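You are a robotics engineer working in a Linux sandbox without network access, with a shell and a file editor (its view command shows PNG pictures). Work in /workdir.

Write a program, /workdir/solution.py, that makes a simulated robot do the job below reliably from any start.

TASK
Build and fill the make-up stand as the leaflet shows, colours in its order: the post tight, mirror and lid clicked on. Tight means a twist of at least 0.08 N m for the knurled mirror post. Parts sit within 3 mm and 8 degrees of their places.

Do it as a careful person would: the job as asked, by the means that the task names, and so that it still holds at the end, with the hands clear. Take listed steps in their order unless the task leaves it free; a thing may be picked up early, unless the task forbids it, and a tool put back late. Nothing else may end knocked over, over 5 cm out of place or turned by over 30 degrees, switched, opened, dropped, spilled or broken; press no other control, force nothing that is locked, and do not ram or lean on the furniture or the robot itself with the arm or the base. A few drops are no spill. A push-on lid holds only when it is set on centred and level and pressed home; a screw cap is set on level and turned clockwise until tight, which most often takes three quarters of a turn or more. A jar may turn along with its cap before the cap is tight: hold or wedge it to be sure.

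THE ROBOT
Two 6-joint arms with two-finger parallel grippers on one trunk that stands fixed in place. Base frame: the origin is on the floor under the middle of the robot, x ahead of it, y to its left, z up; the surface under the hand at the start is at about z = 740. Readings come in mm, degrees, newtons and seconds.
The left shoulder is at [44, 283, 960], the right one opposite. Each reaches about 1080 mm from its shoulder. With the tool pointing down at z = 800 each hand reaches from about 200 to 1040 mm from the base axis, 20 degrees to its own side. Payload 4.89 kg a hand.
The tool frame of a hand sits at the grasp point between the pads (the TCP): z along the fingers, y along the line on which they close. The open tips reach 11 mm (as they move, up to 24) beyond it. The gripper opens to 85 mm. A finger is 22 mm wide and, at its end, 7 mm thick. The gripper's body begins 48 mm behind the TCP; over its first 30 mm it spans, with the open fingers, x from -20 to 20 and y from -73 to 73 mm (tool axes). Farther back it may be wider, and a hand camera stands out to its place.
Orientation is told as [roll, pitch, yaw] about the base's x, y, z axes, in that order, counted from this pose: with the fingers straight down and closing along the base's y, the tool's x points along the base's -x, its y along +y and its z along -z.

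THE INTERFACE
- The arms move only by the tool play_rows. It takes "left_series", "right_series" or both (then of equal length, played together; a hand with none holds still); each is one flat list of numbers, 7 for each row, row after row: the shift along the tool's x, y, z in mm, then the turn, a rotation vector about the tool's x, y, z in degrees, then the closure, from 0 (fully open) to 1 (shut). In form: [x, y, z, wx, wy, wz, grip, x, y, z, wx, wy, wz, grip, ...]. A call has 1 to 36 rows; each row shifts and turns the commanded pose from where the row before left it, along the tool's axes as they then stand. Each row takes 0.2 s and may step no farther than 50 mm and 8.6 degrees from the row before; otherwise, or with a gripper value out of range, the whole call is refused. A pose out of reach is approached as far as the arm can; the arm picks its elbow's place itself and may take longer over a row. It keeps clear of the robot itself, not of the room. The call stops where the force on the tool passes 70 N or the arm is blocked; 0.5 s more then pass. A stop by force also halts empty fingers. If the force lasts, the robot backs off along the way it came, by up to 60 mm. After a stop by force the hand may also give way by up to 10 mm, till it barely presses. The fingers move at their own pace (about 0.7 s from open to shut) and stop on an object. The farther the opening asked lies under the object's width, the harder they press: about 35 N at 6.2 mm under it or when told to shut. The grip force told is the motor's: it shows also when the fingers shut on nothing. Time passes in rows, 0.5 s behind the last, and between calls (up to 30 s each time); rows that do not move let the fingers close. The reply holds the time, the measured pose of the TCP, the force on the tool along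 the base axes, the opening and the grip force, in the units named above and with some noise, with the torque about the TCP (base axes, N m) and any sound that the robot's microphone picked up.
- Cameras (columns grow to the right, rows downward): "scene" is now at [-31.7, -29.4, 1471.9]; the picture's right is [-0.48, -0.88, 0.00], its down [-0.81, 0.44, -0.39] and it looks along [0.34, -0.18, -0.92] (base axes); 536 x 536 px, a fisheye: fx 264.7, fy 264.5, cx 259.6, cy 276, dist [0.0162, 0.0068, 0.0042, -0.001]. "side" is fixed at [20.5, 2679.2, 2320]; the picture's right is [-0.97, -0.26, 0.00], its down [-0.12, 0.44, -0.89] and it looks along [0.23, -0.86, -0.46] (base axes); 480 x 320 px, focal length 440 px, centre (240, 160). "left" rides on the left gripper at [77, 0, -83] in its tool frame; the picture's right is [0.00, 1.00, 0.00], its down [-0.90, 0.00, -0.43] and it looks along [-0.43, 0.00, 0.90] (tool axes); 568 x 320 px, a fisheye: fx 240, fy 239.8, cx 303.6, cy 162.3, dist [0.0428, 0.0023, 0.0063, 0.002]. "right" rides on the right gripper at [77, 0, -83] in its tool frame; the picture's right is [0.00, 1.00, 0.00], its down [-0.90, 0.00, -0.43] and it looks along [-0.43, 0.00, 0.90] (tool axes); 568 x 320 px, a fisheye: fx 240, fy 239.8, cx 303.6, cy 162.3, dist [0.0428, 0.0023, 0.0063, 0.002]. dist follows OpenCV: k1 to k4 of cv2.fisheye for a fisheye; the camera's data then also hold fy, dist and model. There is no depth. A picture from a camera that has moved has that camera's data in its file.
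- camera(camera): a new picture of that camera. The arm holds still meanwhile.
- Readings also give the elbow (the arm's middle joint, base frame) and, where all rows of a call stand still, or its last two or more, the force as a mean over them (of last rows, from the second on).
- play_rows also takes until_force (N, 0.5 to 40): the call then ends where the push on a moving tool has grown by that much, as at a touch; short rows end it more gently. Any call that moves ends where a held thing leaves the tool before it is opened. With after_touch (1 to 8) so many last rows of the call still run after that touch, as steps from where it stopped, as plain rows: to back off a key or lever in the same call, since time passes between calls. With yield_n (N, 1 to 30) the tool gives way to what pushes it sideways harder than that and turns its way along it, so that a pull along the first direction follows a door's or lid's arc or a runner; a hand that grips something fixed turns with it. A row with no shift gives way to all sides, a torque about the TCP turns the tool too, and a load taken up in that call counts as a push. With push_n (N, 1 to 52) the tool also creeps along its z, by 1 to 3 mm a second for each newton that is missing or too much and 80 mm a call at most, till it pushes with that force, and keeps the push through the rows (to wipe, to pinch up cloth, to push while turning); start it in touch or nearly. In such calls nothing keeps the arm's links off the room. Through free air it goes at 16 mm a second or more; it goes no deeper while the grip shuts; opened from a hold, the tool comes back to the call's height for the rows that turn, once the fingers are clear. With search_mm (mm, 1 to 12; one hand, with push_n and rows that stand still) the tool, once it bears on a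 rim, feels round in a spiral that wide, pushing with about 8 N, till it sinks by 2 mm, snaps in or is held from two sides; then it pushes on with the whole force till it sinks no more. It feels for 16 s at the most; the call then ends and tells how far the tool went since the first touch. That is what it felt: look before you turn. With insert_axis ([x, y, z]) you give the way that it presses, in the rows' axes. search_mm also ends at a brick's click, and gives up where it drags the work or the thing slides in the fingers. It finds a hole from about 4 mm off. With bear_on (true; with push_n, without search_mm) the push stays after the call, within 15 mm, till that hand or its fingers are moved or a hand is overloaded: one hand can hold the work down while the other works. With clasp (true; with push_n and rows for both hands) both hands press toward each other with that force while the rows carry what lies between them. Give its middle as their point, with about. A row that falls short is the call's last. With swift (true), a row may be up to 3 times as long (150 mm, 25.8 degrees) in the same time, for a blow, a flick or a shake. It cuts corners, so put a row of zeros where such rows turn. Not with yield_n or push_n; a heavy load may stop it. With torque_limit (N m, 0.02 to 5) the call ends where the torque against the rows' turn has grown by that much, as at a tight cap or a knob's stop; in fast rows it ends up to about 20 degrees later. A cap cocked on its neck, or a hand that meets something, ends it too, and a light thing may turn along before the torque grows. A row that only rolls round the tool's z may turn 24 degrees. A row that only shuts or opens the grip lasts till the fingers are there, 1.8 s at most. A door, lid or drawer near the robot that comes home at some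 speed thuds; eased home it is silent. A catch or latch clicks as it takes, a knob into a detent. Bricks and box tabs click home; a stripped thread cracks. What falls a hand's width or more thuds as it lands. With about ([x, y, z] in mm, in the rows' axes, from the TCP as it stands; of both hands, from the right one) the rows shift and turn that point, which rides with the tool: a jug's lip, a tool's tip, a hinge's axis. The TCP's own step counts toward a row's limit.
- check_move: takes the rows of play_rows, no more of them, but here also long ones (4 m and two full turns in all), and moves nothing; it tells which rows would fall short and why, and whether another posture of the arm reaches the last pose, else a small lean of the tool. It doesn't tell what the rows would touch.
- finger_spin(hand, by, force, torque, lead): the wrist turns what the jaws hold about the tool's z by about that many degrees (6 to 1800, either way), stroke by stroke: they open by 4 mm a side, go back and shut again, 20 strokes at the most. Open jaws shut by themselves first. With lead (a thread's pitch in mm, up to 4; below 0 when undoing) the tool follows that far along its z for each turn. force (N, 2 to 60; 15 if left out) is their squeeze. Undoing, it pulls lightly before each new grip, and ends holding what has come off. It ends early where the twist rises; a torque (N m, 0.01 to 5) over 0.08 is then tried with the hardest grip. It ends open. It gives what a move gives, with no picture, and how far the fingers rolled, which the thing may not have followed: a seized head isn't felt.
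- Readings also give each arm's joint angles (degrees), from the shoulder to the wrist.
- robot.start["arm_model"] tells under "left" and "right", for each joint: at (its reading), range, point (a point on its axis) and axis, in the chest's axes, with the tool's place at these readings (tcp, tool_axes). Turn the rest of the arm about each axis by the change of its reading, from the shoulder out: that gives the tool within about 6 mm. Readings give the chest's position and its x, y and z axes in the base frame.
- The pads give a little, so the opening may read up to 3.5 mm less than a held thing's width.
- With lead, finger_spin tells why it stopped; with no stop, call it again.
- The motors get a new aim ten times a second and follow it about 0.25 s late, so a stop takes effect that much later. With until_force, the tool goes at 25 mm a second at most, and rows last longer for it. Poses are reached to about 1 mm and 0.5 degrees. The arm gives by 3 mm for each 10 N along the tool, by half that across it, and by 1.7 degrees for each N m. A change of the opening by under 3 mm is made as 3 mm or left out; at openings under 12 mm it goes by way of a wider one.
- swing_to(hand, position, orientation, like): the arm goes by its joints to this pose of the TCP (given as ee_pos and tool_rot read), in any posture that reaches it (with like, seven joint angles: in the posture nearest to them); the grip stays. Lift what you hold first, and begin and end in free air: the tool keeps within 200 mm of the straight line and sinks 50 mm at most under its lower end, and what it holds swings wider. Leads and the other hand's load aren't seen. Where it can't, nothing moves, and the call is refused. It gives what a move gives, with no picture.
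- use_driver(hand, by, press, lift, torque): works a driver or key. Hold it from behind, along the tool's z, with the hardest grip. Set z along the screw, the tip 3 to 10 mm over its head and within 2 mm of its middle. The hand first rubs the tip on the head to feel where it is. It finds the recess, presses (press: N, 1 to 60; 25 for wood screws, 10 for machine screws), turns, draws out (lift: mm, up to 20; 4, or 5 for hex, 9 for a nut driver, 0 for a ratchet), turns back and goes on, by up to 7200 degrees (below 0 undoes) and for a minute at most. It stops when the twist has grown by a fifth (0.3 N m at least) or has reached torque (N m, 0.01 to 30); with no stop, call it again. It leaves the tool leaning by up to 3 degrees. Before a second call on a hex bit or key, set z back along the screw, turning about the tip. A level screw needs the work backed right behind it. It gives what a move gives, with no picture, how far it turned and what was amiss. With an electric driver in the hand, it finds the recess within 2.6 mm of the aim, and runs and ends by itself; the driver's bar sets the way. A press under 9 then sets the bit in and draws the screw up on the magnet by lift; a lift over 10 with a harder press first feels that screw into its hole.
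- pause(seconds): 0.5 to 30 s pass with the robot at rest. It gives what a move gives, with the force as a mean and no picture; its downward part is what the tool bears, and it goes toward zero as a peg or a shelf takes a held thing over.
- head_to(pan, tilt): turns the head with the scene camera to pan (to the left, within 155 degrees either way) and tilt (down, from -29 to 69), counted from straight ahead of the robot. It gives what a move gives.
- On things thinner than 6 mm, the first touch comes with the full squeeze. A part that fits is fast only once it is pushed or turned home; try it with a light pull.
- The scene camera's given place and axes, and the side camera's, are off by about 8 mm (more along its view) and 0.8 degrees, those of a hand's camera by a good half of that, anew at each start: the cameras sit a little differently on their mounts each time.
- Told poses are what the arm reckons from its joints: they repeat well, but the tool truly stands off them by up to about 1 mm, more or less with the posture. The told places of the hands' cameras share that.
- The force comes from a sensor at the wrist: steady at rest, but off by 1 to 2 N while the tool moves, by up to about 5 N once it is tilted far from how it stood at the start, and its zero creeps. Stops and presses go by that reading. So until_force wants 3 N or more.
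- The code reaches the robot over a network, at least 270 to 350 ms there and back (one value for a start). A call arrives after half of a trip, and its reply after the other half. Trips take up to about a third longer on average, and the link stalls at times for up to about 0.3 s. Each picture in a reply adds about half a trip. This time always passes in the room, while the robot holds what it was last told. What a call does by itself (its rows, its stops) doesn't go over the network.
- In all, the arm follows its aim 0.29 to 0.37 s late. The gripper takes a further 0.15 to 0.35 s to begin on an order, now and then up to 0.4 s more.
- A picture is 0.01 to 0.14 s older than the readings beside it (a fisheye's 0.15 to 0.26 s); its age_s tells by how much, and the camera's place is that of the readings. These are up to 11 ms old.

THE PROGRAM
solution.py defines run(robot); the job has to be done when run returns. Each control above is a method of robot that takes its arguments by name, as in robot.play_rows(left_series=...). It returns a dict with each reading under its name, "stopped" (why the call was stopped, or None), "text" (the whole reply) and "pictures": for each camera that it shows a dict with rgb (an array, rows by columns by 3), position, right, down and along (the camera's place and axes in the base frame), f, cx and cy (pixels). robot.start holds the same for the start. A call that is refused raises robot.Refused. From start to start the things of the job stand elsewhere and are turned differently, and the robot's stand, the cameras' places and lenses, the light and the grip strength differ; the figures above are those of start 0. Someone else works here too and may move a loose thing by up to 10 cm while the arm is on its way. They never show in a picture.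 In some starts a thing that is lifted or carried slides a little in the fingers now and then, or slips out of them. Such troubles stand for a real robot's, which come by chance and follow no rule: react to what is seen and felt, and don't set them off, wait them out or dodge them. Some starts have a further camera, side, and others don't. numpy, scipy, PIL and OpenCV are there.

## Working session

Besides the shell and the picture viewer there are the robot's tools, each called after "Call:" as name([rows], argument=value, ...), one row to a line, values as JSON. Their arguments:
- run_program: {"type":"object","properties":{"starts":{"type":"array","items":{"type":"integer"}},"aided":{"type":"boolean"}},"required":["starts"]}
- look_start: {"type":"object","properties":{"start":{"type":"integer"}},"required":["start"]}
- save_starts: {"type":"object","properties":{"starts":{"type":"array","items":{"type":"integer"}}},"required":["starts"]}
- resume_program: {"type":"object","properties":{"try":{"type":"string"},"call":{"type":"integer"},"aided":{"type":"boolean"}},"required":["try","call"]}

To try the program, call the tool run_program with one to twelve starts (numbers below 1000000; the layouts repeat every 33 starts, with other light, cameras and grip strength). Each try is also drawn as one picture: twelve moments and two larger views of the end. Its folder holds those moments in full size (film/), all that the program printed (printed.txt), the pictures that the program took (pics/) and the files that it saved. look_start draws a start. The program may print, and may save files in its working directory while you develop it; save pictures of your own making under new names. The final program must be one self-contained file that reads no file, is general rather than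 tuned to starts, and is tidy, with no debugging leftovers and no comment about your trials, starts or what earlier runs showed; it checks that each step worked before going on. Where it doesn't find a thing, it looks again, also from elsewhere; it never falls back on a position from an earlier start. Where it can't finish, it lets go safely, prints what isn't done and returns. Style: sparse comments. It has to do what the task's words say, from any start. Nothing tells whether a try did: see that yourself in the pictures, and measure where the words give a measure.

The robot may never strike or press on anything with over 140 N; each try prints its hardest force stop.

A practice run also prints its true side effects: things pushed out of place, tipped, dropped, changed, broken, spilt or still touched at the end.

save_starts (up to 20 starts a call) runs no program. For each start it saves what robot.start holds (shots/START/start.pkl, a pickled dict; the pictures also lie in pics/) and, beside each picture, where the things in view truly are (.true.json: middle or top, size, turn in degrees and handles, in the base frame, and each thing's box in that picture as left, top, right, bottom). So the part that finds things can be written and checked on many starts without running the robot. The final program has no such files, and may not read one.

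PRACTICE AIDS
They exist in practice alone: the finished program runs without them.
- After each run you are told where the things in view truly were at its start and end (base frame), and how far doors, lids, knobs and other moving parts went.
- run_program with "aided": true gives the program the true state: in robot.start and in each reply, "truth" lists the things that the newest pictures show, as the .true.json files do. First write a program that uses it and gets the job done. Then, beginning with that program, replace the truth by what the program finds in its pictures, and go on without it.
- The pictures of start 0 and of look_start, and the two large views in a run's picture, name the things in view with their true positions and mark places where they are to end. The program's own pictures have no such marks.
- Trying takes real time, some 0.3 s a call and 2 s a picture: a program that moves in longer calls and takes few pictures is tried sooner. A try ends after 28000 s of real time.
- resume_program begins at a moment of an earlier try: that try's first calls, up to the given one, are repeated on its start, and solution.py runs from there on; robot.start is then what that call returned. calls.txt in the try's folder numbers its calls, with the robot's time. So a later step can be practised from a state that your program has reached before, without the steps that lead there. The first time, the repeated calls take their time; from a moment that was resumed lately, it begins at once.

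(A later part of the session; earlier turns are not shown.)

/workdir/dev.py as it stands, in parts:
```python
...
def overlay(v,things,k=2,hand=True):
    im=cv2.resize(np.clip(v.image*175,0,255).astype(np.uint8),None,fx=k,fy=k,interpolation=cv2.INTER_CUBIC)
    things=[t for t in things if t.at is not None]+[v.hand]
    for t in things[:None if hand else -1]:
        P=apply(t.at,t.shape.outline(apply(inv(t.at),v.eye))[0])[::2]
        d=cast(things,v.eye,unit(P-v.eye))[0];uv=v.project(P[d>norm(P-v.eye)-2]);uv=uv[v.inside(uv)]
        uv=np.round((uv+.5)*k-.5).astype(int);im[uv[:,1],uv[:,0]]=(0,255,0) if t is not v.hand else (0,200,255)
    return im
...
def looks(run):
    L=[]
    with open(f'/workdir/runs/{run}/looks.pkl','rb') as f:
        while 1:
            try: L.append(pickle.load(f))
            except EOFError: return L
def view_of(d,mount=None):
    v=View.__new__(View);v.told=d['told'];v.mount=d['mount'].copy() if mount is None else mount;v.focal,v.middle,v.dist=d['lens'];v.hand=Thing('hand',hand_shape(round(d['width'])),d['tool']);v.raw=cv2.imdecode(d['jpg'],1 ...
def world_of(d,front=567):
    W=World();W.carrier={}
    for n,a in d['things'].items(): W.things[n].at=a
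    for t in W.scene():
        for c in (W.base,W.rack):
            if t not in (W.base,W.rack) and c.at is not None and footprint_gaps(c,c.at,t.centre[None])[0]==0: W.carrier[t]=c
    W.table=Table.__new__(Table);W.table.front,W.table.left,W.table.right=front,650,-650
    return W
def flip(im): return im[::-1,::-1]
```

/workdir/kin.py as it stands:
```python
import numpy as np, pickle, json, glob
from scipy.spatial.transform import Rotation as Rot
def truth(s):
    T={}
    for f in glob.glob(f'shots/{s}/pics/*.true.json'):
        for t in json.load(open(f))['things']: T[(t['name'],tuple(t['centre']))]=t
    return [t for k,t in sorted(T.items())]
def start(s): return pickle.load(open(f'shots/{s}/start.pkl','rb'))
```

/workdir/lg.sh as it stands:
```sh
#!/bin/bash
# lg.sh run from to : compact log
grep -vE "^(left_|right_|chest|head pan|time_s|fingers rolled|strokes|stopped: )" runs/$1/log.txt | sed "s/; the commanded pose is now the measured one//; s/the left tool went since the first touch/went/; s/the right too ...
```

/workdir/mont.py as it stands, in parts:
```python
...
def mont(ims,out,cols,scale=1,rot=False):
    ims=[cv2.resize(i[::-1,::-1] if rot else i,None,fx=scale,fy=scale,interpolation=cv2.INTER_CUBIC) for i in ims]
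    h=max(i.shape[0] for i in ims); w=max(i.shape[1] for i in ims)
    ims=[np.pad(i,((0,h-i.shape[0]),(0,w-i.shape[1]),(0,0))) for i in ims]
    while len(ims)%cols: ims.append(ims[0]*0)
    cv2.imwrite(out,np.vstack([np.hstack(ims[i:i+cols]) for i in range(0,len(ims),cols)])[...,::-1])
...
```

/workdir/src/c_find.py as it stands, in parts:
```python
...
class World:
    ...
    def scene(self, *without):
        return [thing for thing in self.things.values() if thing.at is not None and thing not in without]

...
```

View /workdir/runs/009_start0/film.png

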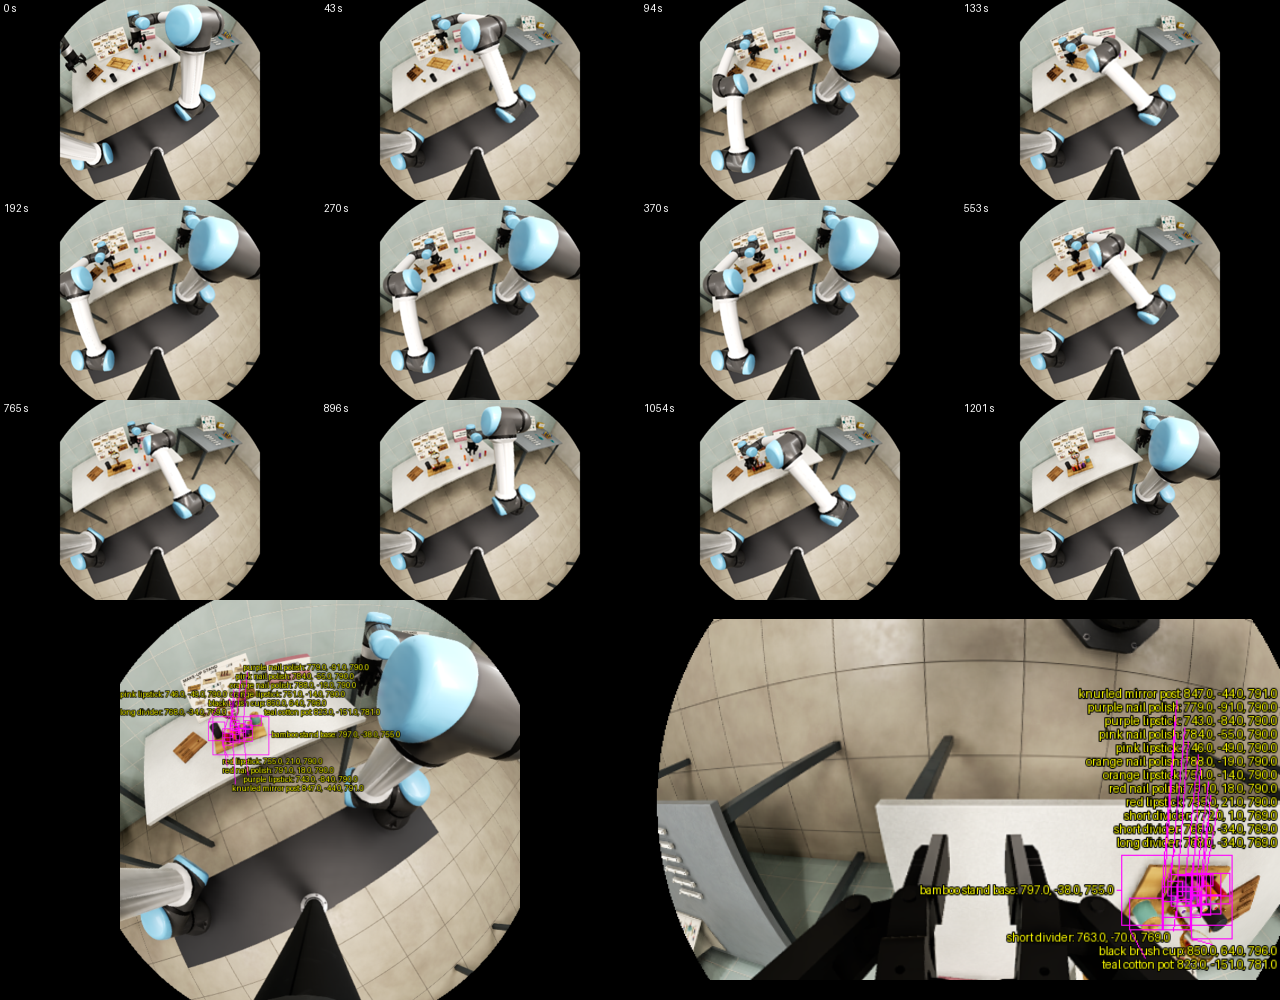

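```bash
cd /workdir; ./lg.sh 009_start0 "site rack" "place post" "^ settle\|^ look" | cut -c1-170
```

```text
site rack 1.4 (array([0., 0.]), 0) []
site base 18.9 (array([-60., 15.]), 45) []
pick base right 1.6 tilt 0 yaw 39 [838.21 9.78 780.25]
 resync [-2.1 -0.6 -1.9]
 resync [-2.01 -0.48 -4.65]
 track base 0.82 [-0.2 -0.34 -0. ]
 gripped 6.8 [ 0.03 -0.21 -0.25] [-0.1 -0.2 0.6]
 track base 0.84 [-0.93 0.75 -0. ]
site base 6.6 (array([0., 0.]), 0) []
pick long divider left 3.6 tilt 0 yaw -66 [949.56 328.82 786.17]
 track rack 0.56 [-1.11 -0.36 0. ]
 gripped 4.0 [ 0.78 1.41 -0.73] [ 0.3 0. -0.2]
 resync [ 0.66 1.49 -0.27]
place long divider left 1.6 yaw -96 [776.63 -36.39 754. ]
 track base 0.88 [0.47 0.14 0. ]
 in hand 0.76 [-0.14 0.07 -0.01] [-0.02 -0.09 0.14]
 track base 0.87 [0.11 0.07 0. ]
 in hand 0.7 [-0.13 0.09 -0.01] [-0.01 -0.08 0.14]
 slot [-2. 4. -1.2 0. 0. ] 0.9 [ 0.17 -1.01 -1.22]
 slot [-3.5 2.5 1.8 0. 0. ] 0.5 [-0.61 -0.25 -0.69]
 slot [-3.5 -2. 1.2 0. 0. ] 0.2 [ 0.74 -0.5 -1.13]
 left 208.7 [782.8 20.4 792.7] [1. 0.3 0.6] 4.0 []
 lowered [ 1.83 -0.64 0.2 ]
 track base 0.61 [-0.9 1.27 0. ]
 seated long divider 0.51 [ 0.23 -0.01 0.15] 0.2
pick first short divider left 3.5 tilt 0 yaw -66 [920.44 280.86 786.17]
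 track rack 0.63 [ 0.35 -0.11 0. ]
 gripped 4.0 [-1.14 0.24 0.47] [ 0.9 -0.3 -0.1]
place first short divider left 1.7 yaw -6 [776.32 -34.84 754. ]
 track base 0.73 [-0.34 0.23 0. ]
 in hand 0.54 [ 0.03 -0.07 0.01] [0. 0.02 0.06]
 track base 0.74 [0.41 0.08 0. ]
 in hand 0.6 [ 0.16 -0.1 0.09] [0. 0.05 0.05]
 slot [ 9. 15. -1.2 0. 0. ] -0.0 [ 0.42 -0.48 0.61]
 slot [-2. 4. -1.2 0. 0. ] -0.1 [ 0.84 -0.52 0.78]
 slot [-3.5 2.5 1.8 0. 0. ] 1.0 [-0.67 -0.19 0.2 ]
 slot [-3.5 -2. 1.2 0. 0. ] -0.4 [ 0.75 -0.72 0.51]
 left 272.7 [793.4 -36.8 791.5] [ 0.4 -0.3 0.4] 4.0 []
 lowered [ 2.14 -0.46 0.29]
 track base 0.66 [-2.87 -0.54 0. ]
 seated first short divider 0.29 [-0.25 0.02 0.06] 0.2
pick second short divider left 3.4 tilt 0 yaw -66 [865.02 295.15 786.17]
 resync [ 2.08 -0.05 -0.57]
 track rack 0.59 [ 0.25 -0.25 -0. ]
 gripped 4.0 [ 0.33 0.12 -0.13] [ 0.8 0.1 -0.5]
place second short divider left 1.6 yaw -6 [777.37 0.65 754. ]
 track base 0.67 [ 0.17 -0.64 0. ]
 in hand 0.61 [ 0.12 -0.66 0.06] [-0.03 0.12 0.19]
 track base 0.67 [-0.05 0.07 0. ]
 in hand 0.53 [ 0.05 -0.54 0.04] [-0.03 0.08 0.16]
 slot [ 9. 15. -1.2 0. 0. ] -0.6 [0.58 0.22 1.26]
 slot [-2. 4. -1.2 0. 0. ] -0.4 [ 0.16 -0.45 0.7 ]
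 slot [-3.5 2.5 1.8 0. 0. ] -0.8 [0.73 0.07 0.65]
 slot [-3.5 -2. 1.2 0. 0. ] -0.9 [ 0.96 -0.24 1.48]
 left 338.2 [757.8 2.8 792.3] [ 0.9 -0.5 0. ] 4.0 []
 lowered [ 1.63 -0. 0.03]
 track base 0.67 [-2.9 -0.01 0. ]
 seated second short divider 0.42 [-0.03 0.18 0.07] 0.4
pick third short divider left 3.4 tilt 0 yaw -66 [840.79 244.37 786.17]
 track rack 0.49 [ 0.03 0.57 -0. ]
 gripped 4.0 [-0.29 -0.19 -0.83] [ 0.3 -0.1 -0.5]
place third short divider left 1.6 yaw -6 [766.95 -71.59 754. ]
 track base 0.72 [-0.04 0.38 -0. ]
 in hand 0.59 [ 0.11 -0.27 0.05] [0. 0.05 0.1 ]
 track base 0.7 [-0.1 0.11 0. ]
 in hand 0.57 [ 0.02 -0.15 0.01] [ 0. -0. 0.1]
 slot [ 9. 15. -1.2 0. 0. ] -0.1 [0.23 0.17 0.87]
 slot [-2. 4. -1.2 0. 0. ] 0.1 [ 0.66 -0.08 0.33]
 slot [-3.5 2.5 1.8 0. 0. ] 1.3 [-0.46 -0.07 0.02]
 slot [-3.5 -2. 1.2 0. 0. ] -0.4 [ 0.95 -0.5 0.11]
 left 400.4 [783.5 -73.1 793.3] [ 1.4 -0.2 -0.5] 4.0 []
 lowered [ 1.56 -0.36 -0.29]
 track base 0.66 [-2.46 -0.71 0. ]
 seated third short divider 0.38 [0.21 0.01 0.14] 0.1
pick post left 12.0 tilt 38 yaw 28 [750.92 178.7 770.26]
 track post 0.58 [-2.55 1.1 -0. ]
 gripped 16.8 [-0.32 0.38 -0.81] [-0.8 0.7 -1.5]
```

```bash
cd /workdir; ./lg.sh 009_start0 "place post" "pick orange polish" "^ settle\|^ look\|in hand\|track base\|resync" | cut -c1-190; echo ======; ./lg.sh 009_start13 "pick post" "" "^ settle" | cut -c1-200 | head -30
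```

```text
place post left 7.2 yaw -15 [700. 180. 740.]
 left 432.6 [680.1 185.7 792.8] [2.7 2.2 2. ] 16.8 []
 lowered [ 0.35 -0.09 0.69]
pick post right 1.4 tilt 0 yaw 30 [700. 180. 796.24]
 track post 0.42 [-0.33 -1.3 -0. ]
locate post [0.65, 0.61] [0.42, 0.42] [701. 179. 740.]
 gripped 16.8 [-0.04 0.21 -0.06] [-0.4 0.3 0.4]
place post right 0.7 yaw 24 [847.64 -44.7 754. ]
 right 471.6 [846.9 -45. 820.5] [-0.8 -0.3 -0.6] 16.8 []
 lowered [ 0.35 0.24 -9.99]
 right 489.6 [845.3 -45. 812.4] [-2. -7.6 7.3] 16.8 ['went: [-1.6, 0.4, -1.8]']
 lowered [ 1.78 0.87 -1.88]
 right 553.2 [846.9 -44.6 809.9] [-0.1 0.3 -0.3] 25.6 ['fingers rolled: 1060.0', 'strokes: 7']
 right 574.1 [847. -44.7 810. ] [ 0.2 -0.3 -0.1] 25.6 ['fingers rolled: 9.0', 'strokes: 2', 'stopped: the twist at the wrist rose to the torque asked for']
 seated post 0.41 [ 0.12 -0.45 -0.63] 0.2
pick mirror left 5.7 tilt 30 yaw 24 [900.38 187.14 849.25]
 track rack 0.64 [ 0.55 0.05 -0. ]
 gripped 12.0 [-0.82 0.29 -0.16] [ 1.8 0.3 -0.1]
place mirror left 3.2 yaw -97 [846.26 -45.1 816.5 ]
 left 621.2 [847.8 -37.7 917.5] [0.8 0.9 0.3] 12.0 []
 lowered [0.65 0.48 0.44]
 press [0.8 0.56 0.47] [0.3 1. 3.6]
 press [1.02 0.54 0.46] [0.1 0.9 6.7]
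 press [1.12 0.63 0.41] [-0.4 1. 10.4]
 press [1.25 0.61 0.44] [-0.6 0.9 13.6]
 press [1.29 0.6 0.31] [-0.8 1. 17. ]
 press [1.15 0.53 0.5 ] [-0.9 2.2 20.1]
 left 631.1 [848. -36.9 916.1] [-2.2 1.6 22.5] 12.0 ['heard: snap']
 press [2.06 0.58 1.25] [-2.2 1.6 22.5]
 seated mirror 0.81 [ 0.65 0.31 -1.53] 0.2
pick cup left 1.5 tilt 0 yaw -20 [657.65 57.26 817.35]
 track cup 0.03 [-2.23 1.04 0. ]
locate cup [0.81, 0.8, 0.79, 0.79] [0.76, 0.36, 0.76, 0.76] [631. -17. 825.]
TROUBLE the cup is not where it was
pick cup left 10.2 tilt 60 yaw -103 [629.24 -26.39 764.67]
 track cup 0.73 [ 0.44 0.44 -0. ]
 gripped 47.2 [-0.92 0.44 0.36] [1.7 0. 0. ]
place cup left 3.2 yaw -90 [640. 22.5 764. ]
 left 678.7 [639.9 -37.6 774.8] [1.3 1.1 0.7] 47.2 []
 lowered [-0. 0.11 -0.22]
pick cup left 9.5 tilt 30 yaw -90 [640. -49.17 773.83]
 track cup 0.72 [ 0.22 0.53 -0. ]
 gripped 47.2 [-0.45 -0.08 -0.92] [ 1. -0.2 -0.7]
place cup left 6.9 yaw -30 [640. -20. 740.]
 left 709.1 [630.5 -14.7 813.7] [2.7 2.6 2.1] 47.2 []
 lowered [-0.3 -0.33 -0.12]
pick cup left 1.5 tilt 0 yaw -30 [640. -20. 817.35]
 track cup 0.67 [-1.52 -0.19 -0. ]
 gripped 47.2 [ 0.67 -0.4 -0.55] [ 1. 0.8 -0.4]
place cup left 0.8 yaw -37 [850.34 63.17 754. ]
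 left 743.5 [850.1 63.8 838.3] [0.7 0. 0.1] 47.2 []
 lowered [-0.19 0.35 -6.81]
 left 749.1 [848.3 64.4 832. ] [ 1.4 0.4 -0.5] 47.2 ['went: [-1.7, 0.3, -6.0]', 'SANK']
 lowered [ 1.8 -0.25 -0.57]
 seated cup 0.6 [ 0.15 -0.06 -1.07] 0.3
pick pot right 1.5 tilt 0 yaw -23 [ 940.26 -294.33 787.35]
 track pot 0.43 [-0.37 1.12 -0. ]
locate pot [0.81, 0.79, 0.77, 0.76] [0.43, 0.43, 0.19, 0.2] [ 940. -293. 795.]
 gripped 47.2 [ 0.49 -0.1 -1.75] [0.2 0. 0.6]
place pot right 0.9 yaw 38 [ 822.87 -150.76 754. ]
 right 790.7 [ 822.9 -151.5 802.8] [ 0.1 -0.2 0.6] 47.2 []
 lowered [-0.18 -0.32 0.29]
 seated pot 0.56 [ 0.31 0.44 -0.09] 0.6
pick lid right 1.6 tilt 0 yaw -16 [ 934.86 -453.12 777.22]
 track lid 0.7 [-0.08 0.78 0. ]
 gripped 17.6 [ 0.18 -0.01 -0.78] [ 0.3 -0.4 2.7]
place lid right 1.0 yaw 23 [ 822.65 -151.85 803.91]
 right 825.0 [ 821.9 -151.7 842.7] [-0.1 -0.1 1.6] 17.6 []
 lowered [-0.26 -0.04 -1.04]
 press [-0.3 0.05 -0.74] [-0.5 0.4 4. ]
 press [-0.38 0.24 -0.14] [-0.9 0.1 7.4]
 press [-0.63 -0.19 -0.04] [-0.7 1.2 9.5]
 right 830.6 [ 822.4 -151.2 841. ] [-1.2 -0.3 11.5] 17.6 ['heard: snap']
 press [-0.92 0.24 0.66] [-1.2 -0.3 11.5]
 seated lid 0.71 [-0.11 0.04 0.32] 0.4
pick red polish left 1.4 tilt 0 yaw -37 [ 658.48 -155.25 810.26]
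 track red polish 0.61 [ 2.61 1.12 -0. ]
 gripped 16.0 [ 0.35 -0.35 0.56] [ 1. 0.4 -0.3]
place red polish left 0.8 yaw -7 [791.14 15.84 754. ]
 left 882.0 [791.4 17.3 823.6] [ 1.2 0.3 -0.1] 16.0 []
 lowered [-0.16 0.36 0.12]
 seated red polish 0.73 [-0.42 -0.63 -0.18] 0.3
======
pick post right 17.7 tilt 27 yaw 161 [720.47 225.62 772.58]
 resync [-1.08 -2.19 -5.52]
 look 34 right 441.2 [716.4 217.2 808. ]
 track post 0.56 [-2.11 0.92 -0. ]
 gripped 16.8 [ 0.06 0.4 -0.05] [1.3 0.2 1.7]
place post right 11.3 yaw 150 [660. 220. 740.]
 resync [ 3.57 -0.94 14.02]
short right [640.53 231.24 803.08] [644.1 230.9 817.6] None
TROUBLE the right arm fell short
place post right 11.0 yaw 150 [660. 220. 740.]
short right [640.53 231.24 803.08] [644.4 230.1 846.7] None
TROUBLE the right arm fell short
place post right 11.0 yaw 150 [660. 220. 740.]
short right [640.53 231.24 803.08] [644.4 229.9 875.8] None
TROUBLE the right arm fell short
 resync [ -0.26 0.23 -13.6 ]
short right [644.16 229.47 905.8 ] [643.9 229.8 892.2] None
```

```bash
cd /workdir; ./lg.sh 009_start4 "site rack" "" "^ settle" | grep -E "^(pick|place|TROUBLE|LOST|locate|handover|short)|seated|left the|thud" | cut -c1-150
```

```text
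pick long divider left 2.5 tilt 0 yaw -70 [942.08 290.57 784.17]
place long divider left 1.0 yaw 11 [803.79 -36.53 754. ]
TROUBLE the long divider does not go in
place long divider left 0.8 yaw 11 [803.8 -36.57 754. ]
TROUBLE the long divider does not go in
place long divider left 0.8 yaw 0 [780. 460. 740.]
pick long divider left 1.7 tilt 0 yaw 0 [780. 460. 773.17]
place long divider left 1.0 yaw 12 [801.75 -36.91 754. ]
 seated long divider 0.26 [ 0.08 -0.16 0.15] 0.4
pick first short divider left 3.6 tilt 0 yaw -70 [891.09 293.87 786.17]
place first short divider left 1.6 yaw -78 [801.1 -37.55 754. ]
TROUBLE the first short divider does not go in
place first short divider left 1.6 yaw -78 [801.71 -37.7 754. ]
 seated first short divider 0.2 [-0.21 0.12 0.11] 0.3
pick second short divider left 3.7 tilt 0 yaw -70 [836.82 312.46 786.17]
place second short divider left 1.6 yaw -78 [834.74 -26.97 754. ]
 seated second short divider 0.36 [-0.2 0.03 -0.02] 0.1
pick third short divider left 3.5 tilt 0 yaw -70 [808.89 263.68 786.17]
place third short divider left 1.6 yaw -77 [763.28 -41.77 754. ]
 seated third short divider 0.24 [-0.12 -0.04 -0.02] 0.0
pick post left 12.0 tilt 38 yaw -7 [705.28 94.89 770.26]
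place post left 7.3 yaw 15 [680. 100. 740.]
pick post right 1.3 tilt 0 yaw 30 [680. 100. 796.24]
place post right 0.7 yaw 13 [ 816. -110.93 754. ]
 right 543.4 [707.9 56.9 864.5] [0.2 0.5 0.5] 9.5 ['the held thing left the tool']
LOST the post slipped out of the fingers
locate post [0.57, 0.57, 0.53, 0.52] [0.6, 0.61, 0.47, 0.61] [682. 101. 737.]
pick post right 1.4 tilt 0 yaw 30 [681.36 101.23 793.55]
place post right 0.7 yaw 13 [ 816. -110.93 754. ]
TROUBLE the post does not go in
place post right 0.7 yaw 13 [ 815.16 -111.33 754. ]
locate base [0.52, 0.52] [0.07, 0.22] [697. -78. 740.]
TROUBLE the post does not go in
place post right 1.1 yaw 15 [780. 100. 740.]
pick post right 1.4 tilt 0 yaw 30 [780. 100. 796.24]
place post right 0.7 yaw 11 [ 808.26 -106.54 754. ]
 seated post 0.5 [-0.36 -0.39 -0.45] 0.5
pick mirror left 4.0 tilt 15 yaw 20 [867.32 203.42 850.78]
place mirror left 2.2 yaw 11 [ 807.62 -108.68 816.5 ]
 seated mirror 0.57 [ 0.3 -0.85 -0.47] 0.5
pick cup left 7.7 tilt 30 yaw 9 [636.31 375.2 815.83]
place cup left 5.3 yaw -79 [911.51 -77.12 754. ]
 seated cup 0.72 [-0.35 0.95 -0.45] 0.0
pick pot right 1.4 tilt 0 yaw 1 [ 701.76 -234.82 787.35]
locate pot [0.7, 0.61, 0.42] [0.86, 0.05] [ 636. -252. 740.]
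TROUBLE the pot is not where it was
pick pot right 1.4 tilt 0 yaw -2 [ 635.83 -251.9 787.35]
place pot right 0.7 yaw 12 [ 702.99 -121.42 754. ]
 seated pot 0.61 [ 0.07 -0.03 -0.2 ] 0.1
pick lid right 1.5 tilt 0 yaw 7 [ 914.08 -235.51 777.22]
place lid right 0.8 yaw 12 [ 701.91 -120.78 803.8 ]
 seated lid 0.76 [-0.06 -0.06 0.28] 0.6
pick red polish right 1.6 tilt 0 yaw 11 [ 789.42 -207.96 810.26]
place red polish right 1.1 yaw -63 [850.5 -36.44 754. ]
 right 994.4 [ 788.7 -207.7 836. ] [-0.1 0.1 0.2] 9.2 ['the held thing left the tool']
LOST the red polish slipped out of the fingers
locate red polish [0.64, 0.63, 0.57, 0.35] [0.7, 0.7, 0.7] [ 788. -209. 740.]
pick red polish right 1.6 tilt 0 yaw 9 [ 787.69 -209.06 810.5 ]
place red polish right 1.1 yaw -63 [850.5 -36.44 754. ]
 seated red polish 0.74 [ 0.3 -0.18 -0.22] 0.4
pick orange polish right 4.3 tilt 15 yaw 4 [1006.09 -343.5 809.78]
place orange polish right 2.8 yaw -78 [815.26 -43.67 754. ]
 seated orange polish 0.68 [0.42 1.4 0.43] 0.4
pick pink polish right 2.4 tilt 0 yaw -15 [ 829.02 -447.92 810.26]
place pink polish right 1.8 yaw -78 [779.93 -51.39 754. ]
 seated pink polish 0.72 [0. 0.79 0.41] 0.5
pick purple polish right 1.6 tilt 0 yaw 0 [ 821.49 -293.98 810.26]
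place purple polish right 0.9 yaw -18 [744.92 -58.98 754. ]
 seated purple polish 0.76 [ 0.66 -1.07 -0.22] 0.2
pick red lipstick right 2.0 tilt 0 yaw -3 [ 704.38 -364.54 806.11]
place red lipstick right 1.5 yaw -78 [842.79 -1.05 754. ]
 right 1208.1 [ 705.2 -363.6 941.2] [ 0. -0.4 0.6] 13.7 ['the held thing left the tool']
LOST the red lipstick slipped out of the fingers
locate red lipstick [0.68, 0.67, 0.65, 0.64] [0.71, 0.71, 0.66, 0.7] [ 707. -365. 753.]
pick red lipstick right 7.7 tilt 8 yaw -64 [ 727.51 -409.82 767.93]
place red lipstick right 2.2 yaw -90 [ 720. -364. 750.5]
pick red lipstick right 16.8 tilt 60 yaw -90 [ 720. -436.02 762.06]
place red lipstick right 3.2 yaw -48 [842.79 -1.05 754. ]
 seated red lipstick 0.54 [ 0.34 1.09 -1.12] 0.7
pick orange lipstick left 2.4 tilt 0 yaw -30 [604.41 -92.69 806.11]
place orange lipstick left 1.9 yaw -33 [807.75 -8.83 754. ]
 seated orange lipstick 0.56 [ 0.71 1.19 -0.23] 1.8
pick pink lipstick right 3.1 tilt 0 yaw -4 [ 875.64 -346.67 806.11]
place pink lipstick right 2.7 yaw 57 [772.31 -15.62 754. ]
 seated pink lipstick 0.56 [ 0.95 1.06 -0.9 ] 1.0
pick purple lipstick left 2.7 tilt 0 yaw -17 [627.69 167.82 806.11]
place purple lipstick left 2.7 yaw -33 [736.97 -23.45 754. ]
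 seated purple lipstick 0.57 [-0.48 0.39 -0.17] 1.9
```

```bash
cd /workdir; ls runs/009_start13; tail -12 runs/009_start13/calls.txt | cut -c1-260; ./lg.sh 009_start4 "place long" "pick second" "^ settle\|^ look" | cut -c1-150; grep mount runs/009_start*/log.txt
```

```text
calls.txt
film
film.png
log.txt
looks.pkl
pics
printed.txt
solution.py
195 442.8 s play_rows
196 445.7 s play_rows
197 447.4 s play_rows
198 449.1 s play_rows
199 453.9 s play_rows
200 455.0 s play_rows
201 456.7 s play_rows
202 457.8 s play_rows
203 459.5 s play_rows
204 460.7 s play_rows
205 462.2 s play_rows
206 463.3 s play_rows
place long divider left 1.0 yaw 11 [803.79 -36.53 754. ]
 track base 0.9 [ 0.25 -0.03 0. ]
 in hand 0.78 [ 0.3 0.73 -0.01] [0.22 0.07 0.03]
 track base 0.89 [-0.19 0. 0. ]
 in hand 0.74 [ 0.31 0.66 -0.02] [0.19 0.08 0. ]
 slot [-2. 4. -1.2 0. 0. ] 0.6 [-0.4 0.88 0.73]
 slot [-3.5 2.5 1.8 0. 0. ] 1.5 [-1.67 0.73 0.09]
 slot [-3.5 -2. 1.2 0. 0. ] 2.4 [-0.39 0.34 0.43]
 slot [-3.5 -2. 1.2 0. 0. ] 0.9 [-0.53 0.51 0.53]
 left 158.6 [802.5 -37.3 798. ] [-0.7 -0.1 0. ] 4.0 []
 lowered [ 0.47 0.23 -8.42]
TROUBLE the long divider does not go in
place long divider left 0.8 yaw 11 [803.8 -36.57 754. ]
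 track base 0.88 [-1.61 -0.06 0. ]
 in hand 0.77 [-0.01 0.26 -0.02] [0.12 0.03 0.07]
 track base 0.86 [-0.27 -0.25 0. ]
 in hand 0.71 [ 0.38 0.04 -0.02] [0.07 0.08 0.11]
 slot [-2. 4. -1.2 0. 0. ] 0.2 [-0. 0.56 0.71]
 slot [-3.5 2.5 1.8 0. 0. ] -0.2 [-0.02 0.37 0.31]
 slot [-3.5 -2. 1.2 0. 0. ] -0.4 [-0.23 0.69 0.61]
 left 189.1 [800. -37.4 797.8] [-0.4 0.1 0.7] 4.0 []
 lowered [ 1.23 0.61 -8.24]
TROUBLE the long divider does not go in
place long divider left 0.8 yaw 0 [780. 460. 740.]
 resync [-1.74 0.4 -0.47]
 in hand 0.85 [0. 0.08 0.07] [-0. -0.1 -0.01]
 left 207.1 [779.9 459.3 775.8] [-0.5 -1.1 0.5] 4.0 []
 lowered [-0.46 0.07 -0.17]
pick long divider left 1.7 tilt 0 yaw 0 [780. 460. 773.17]
 track long divider 0.81 [ 1.71 0.11 -0. ]
 gripped 4.0 [0.71 0.49 0.57] [0.2 0.3 0.7]
place long divider left 1.0 yaw 12 [801.75 -36.91 754. ]
 resync [-1.76 0.05 0.2 ]
 track base 0.9 [ 0.25 -0.1 0. ]
 in hand 0.79 [ 0.32 0.76 -0.01] [ 0.26 0.23 -0.01]
 track base 0.86 [ 0.01 -0.12 0. ]
 in hand 0.74 [ 0.05 0.52 -0.02] [ 0.22 0.09 -0.01]
 slot [-2. 4. -1.2 0. 0. ] -0.7 [-0.04 -0.11 -0.28]
 slot [-3.5 2.5 1.8 0. 0. ] 0.3 [-1.02 -0.09 -0.63]
 slot [-3.5 -2. 1.2 0. 0. ] 0.1 [-0.23 0.04 -0.28]
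 left 259.0 [800.9 -37.8 786.6] [-1. -0.5 0.7] 4.0 []
 lowered [ 0.58 0.09 -0.02]
 track base 0.46 [-0.82 -0.4 0. ]
 seated long divider 0.26 [ 0.08 -0.16 0.15] 0.4
pick first short divider left 3.6 tilt 0 yaw -70 [891.09 293.87 786.17]
 track rack 0.62 [ 0.31 0.26 -0. ]
 gripped 4.0 [ 0.27 -0.49 0.77] [ 0. -0.1 0. ]
 resync [-0.65 -0.02 -1.57]
place first short divider left 1.6 yaw -78 [801.1 -37.55 754. ]
 track base 0.64 [ 0.41 -0.07 0. ]
 in hand 0.53 [0.11 0.82 0.05] [0.04 0.05 0.05]
 track base 0.67 [ 0.23 -0.08 0. ]
 in hand 0.59 [-0.08 0.53 -0.04] [ 0.05 -0.04 0.04]
 slot [ 9. 15. -1.2 0. 0. ] 0.5 [ 0.09 -0.36 0.27]
 slot [-2. 4. -1.2 0. 0. ] -0.4 [ 0.13 -0.55 0.27]
 slot [-3.5 2.5 1.8 0. 0. ] 0.5 [-0.49 -0.97 0.72]
 slot [-3.5 -2. 1.2 0. 0. ] 0.3 [ 0.47 -0.98 0.25]
 left 323.1 [804. -53.8 797.3] [-1.4 -0.3 0.3] 4.0 []
 lowered [ 1.43 -0.57 -5.94]
TROUBLE the first short divider does not go in
place first short divider left 1.6 yaw -78 [801.71 -37.7 754. ]
 track base 0.67 [-1.23 1.16 0. ]
 in hand 0.59 [-0. 0.33 -0.02] [ 0.02 0.01 -0. ]
 track base 0.66 [-0.23 0.28 0. ]
 in hand 0.56 [0.09 0. 0.03] [ 0.02 0.06 -0.03]
 slot [ 9. 15. -1.2 0. 0. ] 0.4 [0.57 0.24 0.67]
 slot [-2. 4. -1.2 0. 0. ] 0.9 [-0.17 0.48 1.04]
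 slot [-3.5 2.5 1.8 0. 0. ] 0.8 [-1. -0.05 0. ]
 slot [-3.5 -2. 1.2 0. 0. ] 0.6 [ 0.74 -0.01 0.68]
 left 363.4 [803.2 -52.2 791.7] [-0.6 -0.7 0.1] 4.0 []
 lowered [ 1.54 0.15 -0.31]
 track base 0.57 [-0.47 1.61 0. ]
 seated first short divider 0.2 [-0.21 0.12 0.11] 0.3
runs/009_start0/log.txt:mount right [ 2.85 -0.54 -0.42] [-0.33 -0.01  0.06] [866.83 -54.18 740.  ]
runs/009_start0/log.txt:mount left [ 0.99 -0.2   5.27] [-0.33 -0.34  0.11] [866.95 -53.89 740.  ]
runs/009_start13/log.txt:mount right [-2.15 -3.48  9.39] [-0.35 -0.08  0.11] [888.63 -15.76 740.  ]
runs/009_start13/log.txt:mount left [5.13 2.11 7.61] [-0.12  0.09  0.22] [888.42 -16.56 740.  ]
runs/009_start4/log.txt:mount right [ 0.09  3.24 -3.54] [ 0.22 -0.3  -0.17] [809.61 -66.94 740.  ]
runs/009_start4/log.txt:mount left [ 3.06  3.35 -6.41] [-0.1  -0.25  0.09] [809.7  -65.94 740.  ]
```

```bash
cd /workdir; ./lg.sh 009_start4 "pick long" "pick second" "^ settle" | grep -E "look|place|pick" | cut -c1-80; cat mont.py
```

```text
pick long divider left 2.5 tilt 0 yaw -70 [942.08 290.57 784.17]
 look 14 left 110.0 [940.8 291.7 819. ]
place long divider left 1.0 yaw 11 [803.79 -36.53 754. ]
 look 15 left 125.3 [803.2 -36.2 820. ]
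 look 16 left 128.6 [803.7 -37.1 811.7]
place long divider left 0.8 yaw 11 [803.8 -36.57 754. ]
 look 17 left 162.6 [803.2 -36.9 820.3]
 look 18 left 165.8 [801.5 -37.3 812.1]
place long divider left 0.8 yaw 0 [780. 460. 740.]
 look 19 left 200.2 [778.8 458.8 790.6]
pick long divider left 1.7 tilt 0 yaw 0 [780. 460. 773.17]
 look 20 left 213.8 [778.7 459.9 809.5]
place long divider left 1.0 yaw 12 [801.75 -36.91 754. ]
 look 21 left 231.1 [800.7 -37.4 818. ]
 look 22 left 234.3 [801.9 -37.9 810. ]
 look 23 left 264.2 [800.9 -37.8 831.2]
pick first short divider left 3.6 tilt 0 yaw -70 [891.09 293.87 786.17]
 look 24 left 271.4 [890.8 294. 820.3]
place first short divider left 1.6 yaw -78 [801.1 -37.55 754. ]
 look 25 left 287.6 [804.5 -55.2 836.2]
 look 26 left 290.8 [803.7 -55.3 828.2]
place first short divider left 1.6 yaw -78 [801.71 -37.7 754. ]
 look 27 left 327.1 [805.2 -54.9 835.8]
 look 28 left 330.4 [803.7 -54.2 828.2]
 look 29 left 368.2 [803. -52.2 836. ]
import pickle,sys,cv2,numpy as np
def mont(ims,out,cols,scale=1,rot=False):
    ims=[cv2.resize(i[::-1,::-1] if rot else i,None,fx=scale,fy=scale,interpolation=cv2.INTER_CUBIC) for i in ims]
    h=max(i.shape[0] for i in ims); w=max(i.shape[1] for i in ims)
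    ims=[np.pad(i,((0,h-i.shape[0]),(0,w-i.shape[1]),(0,0))) for i in ims]
    while len(ims)%cols: ims.append(ims[0]*0)
    cv2.imwrite(out,np.vstack([np.hstack(ims[i:i+cols]) for i in range(0,len(ims),cols)])[...,::-1])
if __name__=='__main__':
    d,cols,scale=sys.argv[1],int(sys.argv[2]),float(sys.argv[3])
    mont([pickle.load(open(f'{d}/{n}.pkl','rb'))['p']['rgb'] for n in sys.argv[4:]],'/tmp/m.png',cols,scale,True)
```

```bash
cd /workdir; cat > sh.py <<'E'
"""sh.py run cols k x0 x1 y0 y1 idx... : crops of looks with overlays (negative idx = no overlay)"""
from dev import *
L=looks(sys.argv[1]);cols,k,x0,x1,y0,y1=map(int,sys.argv[2:8]);ims=[]
for i in sys.argv[8:]:
    d=L[abs(int(i))];v=view_of(d);W=world_of(d)
    im=overlay(v,[] if i[0]=='-' else W.scene(),k,False)
    ims.append(flip(im[y0*k:y1*k,x0*k:x1*k]))
mont(ims,'/tmp/m.png',cols)
E
python sh.py 009_start4 3 2 190 420 0 320 -15 -17 -21
```

```text
(no output)
```

View /tmp/m.png

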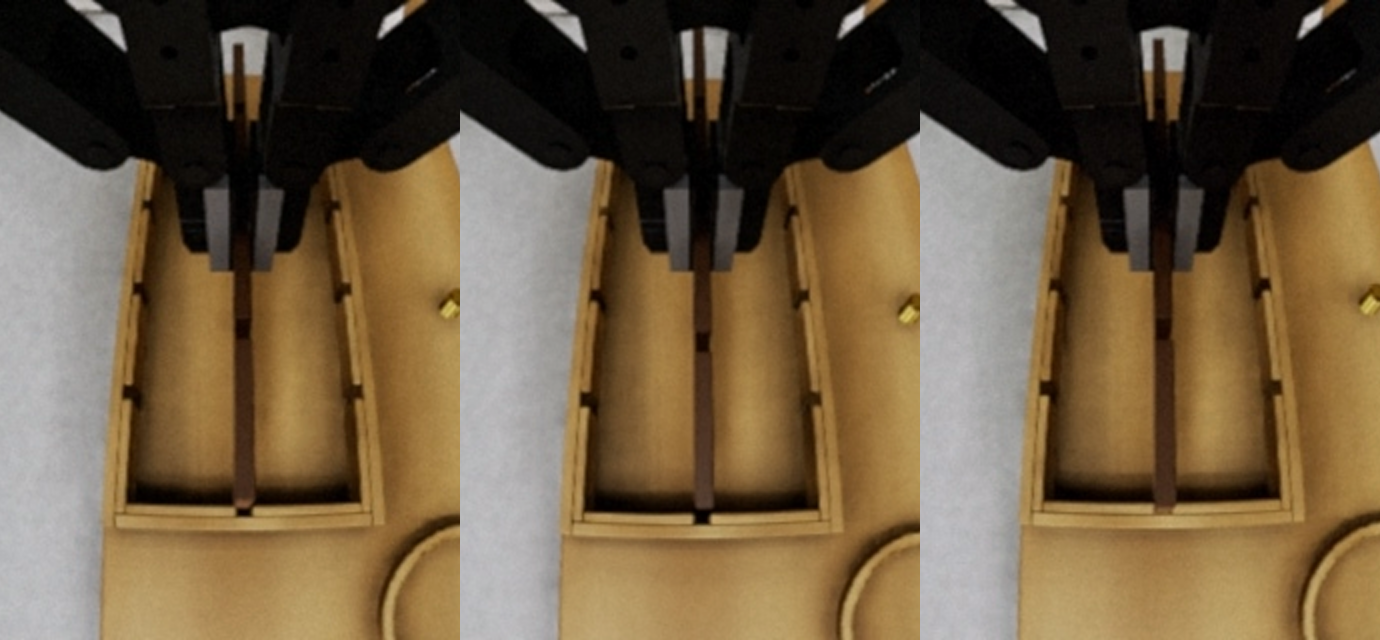

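```bash
cd /workdir; ./lg.sh 009_start4 "pick post left" "pick mirror" "^ xx" | cut -c1-200
```

```text
pick post left 12.0 tilt 38 yaw -7 [705.28 94.89 770.26]
 look 38 left 496.4 [706.1 95.3 807. ]
 track post 0.59 [ 0.02 0.6 -0. ]
 gripped 16.7 [-0.34 0.96 -0.57] [-1.2 0.2 2.3]
place post left 7.3 yaw 15 [680. 100. 740.]
 look 39 left 510.4 [660.9 95.7 809.1]
 in hand 0.39 [-0.12 0.11 0.07] [ 0.09 -0.06 -0.16]
 settle [-0.93 -1.03 -0.17] [0.02 0.07 0.34]
 settle [-0.03 0.37 -0.17] [0.07 0.08 0.42]
 left 516.4 [660.5 93.9 793.9] [ 2. 0.8 -2. ] 16.7 []
 lowered [ 0.12 -0.74 0.24]
pick post right 1.3 tilt 0 yaw 30 [680. 100. 796.24]
 resync [1.1 0.3 1.6]
 resync [0.9 0.6 1.96]
 look 40 right 532.7 [679.9 100.2 851.6]
 track post 0.53 [ 0.82 -0.68 -0. ]
 gripped 16.7 [0.12 0.62 0.34] [0.2 0.3 0.9]
place post right 0.7 yaw 13 [ 816. -110.93 754. ]
 right 543.4 [707.9 56.9 864.5] [0.2 0.5 0.5] 9.5 ['the held thing left the tool']
LOST the post slipped out of the fingers
 resync [ 0.53 2. -4.6 ]
 look 41 left 555.3 [699.6 45.7 930.5]
 look 42 left 560.6 [695.7 65. 930.3]
 look 43 left 565.9 [713.6 71.4 930.7]
locate post [0.57, 0.57, 0.53, 0.52] [0.6, 0.61, 0.47, 0.61] [682. 101. 737.]
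pick post right 1.4 tilt 0 yaw 30 [681.36 101.23 793.55]
 look 44 right 579.1 [681. 102.1 849.8]
 track post 0.54 [ 0.56 -0.87 -0. ]
 gripped 16.7 [-0.7 0.68 -0.04] [0.4 0. 0.8]
place post right 0.7 yaw 13 [ 816. -110.93 754. ]
 look 45 right 594.1 [ 817.2 -110.9 836. ]
 track base 0.66 [-0.52 -0.29 -0. ]
 in hand 0.16 [0.07 0.22 0.02] [-0.03 -0.03 0. ]
 right 596.2 [ 817.2 -110.9 836. ] [ 0.3 -0.9 1.3] 16.7 []
 look 46 right 597.3 [ 817.2 -110.9 836. ]
 track base 0.67 [-0.11 -0.06 -0. ]
 in hand 0.16 [-0.26 -0.1 -0.07] [-0.02 -0.13 -0. ]
 settle [ -1.44 -0.44 -11.19] [0.09 0.46 0.08]
 settle [-0.94 -0.44 -2.99] [-0.01 0.44 0.08]
 right 604.5 [ 815.3 -110.9 820.6] [0.4 0.4 0.1] 16.7 []
 lowered [ 0.22 0.29 -10.39]
 right 622.1 [ 810.9 -109.7 819.2] [ 0.5 -8.9 7.6] 16.7 ['went: [-4.0, 1.6, -1.6]']
 lowered [ 4.25 2.42 -8.98]
TROUBLE the post does not go in
 resync [-0.57 3.95 -5.5 ]
place post right 0.7 yaw 13 [ 815.16 -111.33 754. ]
 look 47 right 627.2 [ 815.9 -111.5 835.6]
 track base 0.43 [-4.98 0.79 -0. ]
locate base [0.52, 0.52] [0.07, 0.22] [697. -78. 740.]
 in hand 0.32 [-1.25 0.2 -0.26] [-0.04 -0.94 -0. ]
 look 48 right 631.4 [ 808.6 -111.4 827.4]
 track base 0.67 [-0.91 4.21 -0. ]
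 in hand 0.31 [-1.33 0.51 -0.27] [ 0.05 -1.04 0. ]
 settle [-0.64 1.18 -3.23] [ 0.49 0.27 -0.01]
 settle [-0.44 0.88 -3.13] [0.37 0.34 0.1 ]
 right 637.4 [ 807.5 -106.5 827.2] [ 0. -0.5 1.9] 16.7 []
 lowered [ 0.18 0.61 -17.23]
 right 644.1 [ 810.3 -107.1 819. ] [-0.1 -0.2 1. ] 16.7 ['went: [2.9, -0.5, -8.3]', 'SANK']
 lowered [-2.61 -0.54 -9.08]
TROUBLE the post does not go in
place post right 1.1 yaw 15 [780. 100. 740.]
 look 49 right 650.5 [778.9 99.5 810.5]
 in hand 0.32 [-0.46 0.07 -0.15] [ 0.02 -0.24 0. ]
 settle [ 0. -0.62 -1.36] [ 0.03 0.11 -0.1 ]
 settle [ 0. -0.52 -1.26] [-0.07 0.08 -0.09]
 right 657.0 [778.8 99.6 801.2] [0.2 0.2 1.2] 16.7 []
 lowered [ 0.02 0.41 -5.36]
pick post right 1.4 tilt 0 yaw 30 [780. 100. 796.24]
 look 50 right 663.3 [780.2 98.8 852.6]
 track post 0.49 [-3.52 -2.2 -0. ]
 gripped 16.7 [ 0.44 -1.01 -0.06] [0.4 0.4 0.7]
place post right 0.7 yaw 11 [ 808.26 -106.54 754. ]
 look 51 right 677.2 [ 807.5 -107.7 835. ]
 track base 0.68 [-0.19 -1.31 -0. ]
 in hand 0.45 [-0.38 0.3 0.05] [-0.09 -0.54 -0. ]
 look 52 right 680.5 [ 806.8 -109.4 827.7]
 track base 0.7 [ 0.05 0.09 -0. ]
 in hand 0.38 [-0.02 0.26 0.03] [ 0.03 -0.01 -0. ]
 settle [-0. 1.19 0.23] [0. 0.11 0.08]
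 settle [-0.1 0.09 0.13] [0. 0.11 0.08]
 right 686.9 [ 807.4 -108.2 814. ] [-0.5 0.1 0.5] 16.7 []
 lowered [ 0.31 -0.03 -3.67]
 right 750.2 [ 807.7 -108.6 811.8] [-0.1 0.7 0.3] 25.6 ['fingers rolled: 1050.0', 'strokes: 7']
 right 771.6 [ 808.2 -108.4 812. ] [-0.2 0.5 0.1] 25.6 ['fingers rolled: 19.0', 'strokes: 2', 'stopped: the twist at the wrist rose to the torque asked for']
 look 53 right 776.6 [ 808.1 -108.4 857. ]
 track base 0.62 [-0.27 -0.88 -0. ]
 seated post 0.5 [-0.36 -0.39 -0.45] 0.5
```

```bash
cd /workdir; python sh.py 009_start4 3 2 190 420 0 240 45 47 51
```

```text
(no output)
```

View /tmp/m.png

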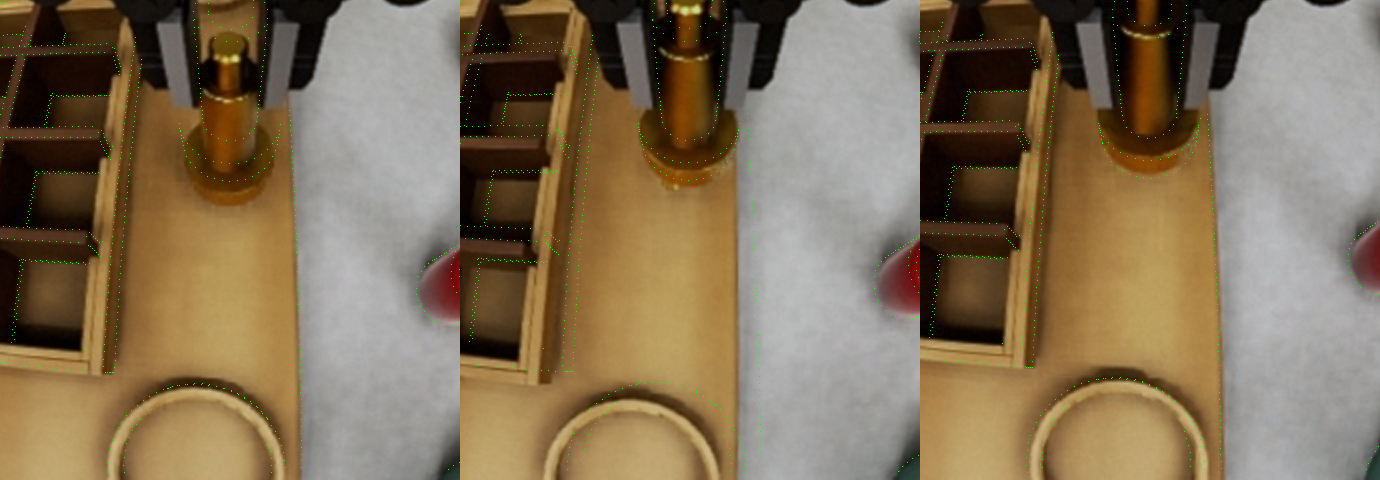

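```bash
cd /workdir; ./lg.sh 009_start0 "pick cup" "pick lid" "^ xx" | grep -E "look|pick|place" | cut -c1-60 | tr '\n' ';'; python sh.py 009_start0 4 1 140 470 0 320 -50 -51 -52 -53 -54 -55 -56 -57 -58 -59 -60 -61
```

```text
pick cup left 1.5 tilt 0 yaw -20 [657.65 57.26 817.35]; look 42 left 645.6 [657.8 56.4 860.3];pick cup left 10.2 tilt 60 yaw -103 [629.24 -26.39 764.67]; look 43 left 653.6 [629.7 -26.7 850. ];place cup left 3.2 yaw -90 [640. 22.5 764. ]; look 44 left 671.4 [640.7 -38.9 787.6];pick cup left 9.5 tilt 30 yaw -90 [640. -49.17 773.83]; look 45 left 687.2 [639.6 -49.1 822.1];place cup left 6.9 yaw -30 [640. -20. 740.]; look 46 left 702.9 [630.6 -15.9 827.7];pick cup left 1.5 tilt 0 yaw -30 [640. -20. 817.35]; look 47 left 718.1 [639.2 -19.6 861.6];place cup left 0.8 yaw -37 [850.34 63.17 754. ]; look 48 left 732.7 [849.6 64.1 853.2]; look 49 left 736.4 [848.8 64.6 845.9]; look 50 left 754.1 [848.3 64. 877.1];pick pot right 1.5 tilt 0 yaw -23 [ 940.26 -294.33 787.35]; look 51 right 765.9 [ 939.8 -294.3 832.5];place pot right 0.9 yaw 38 [ 822.87 -150.76 754. ]; look 52 right 780.4 [ 822.4 -151.4 825.3]; look 53 right 784.1 [ 822.5 -151.3 817.6]; look 54 right 795.5 [ 823.1 -151.4 848. ];
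```

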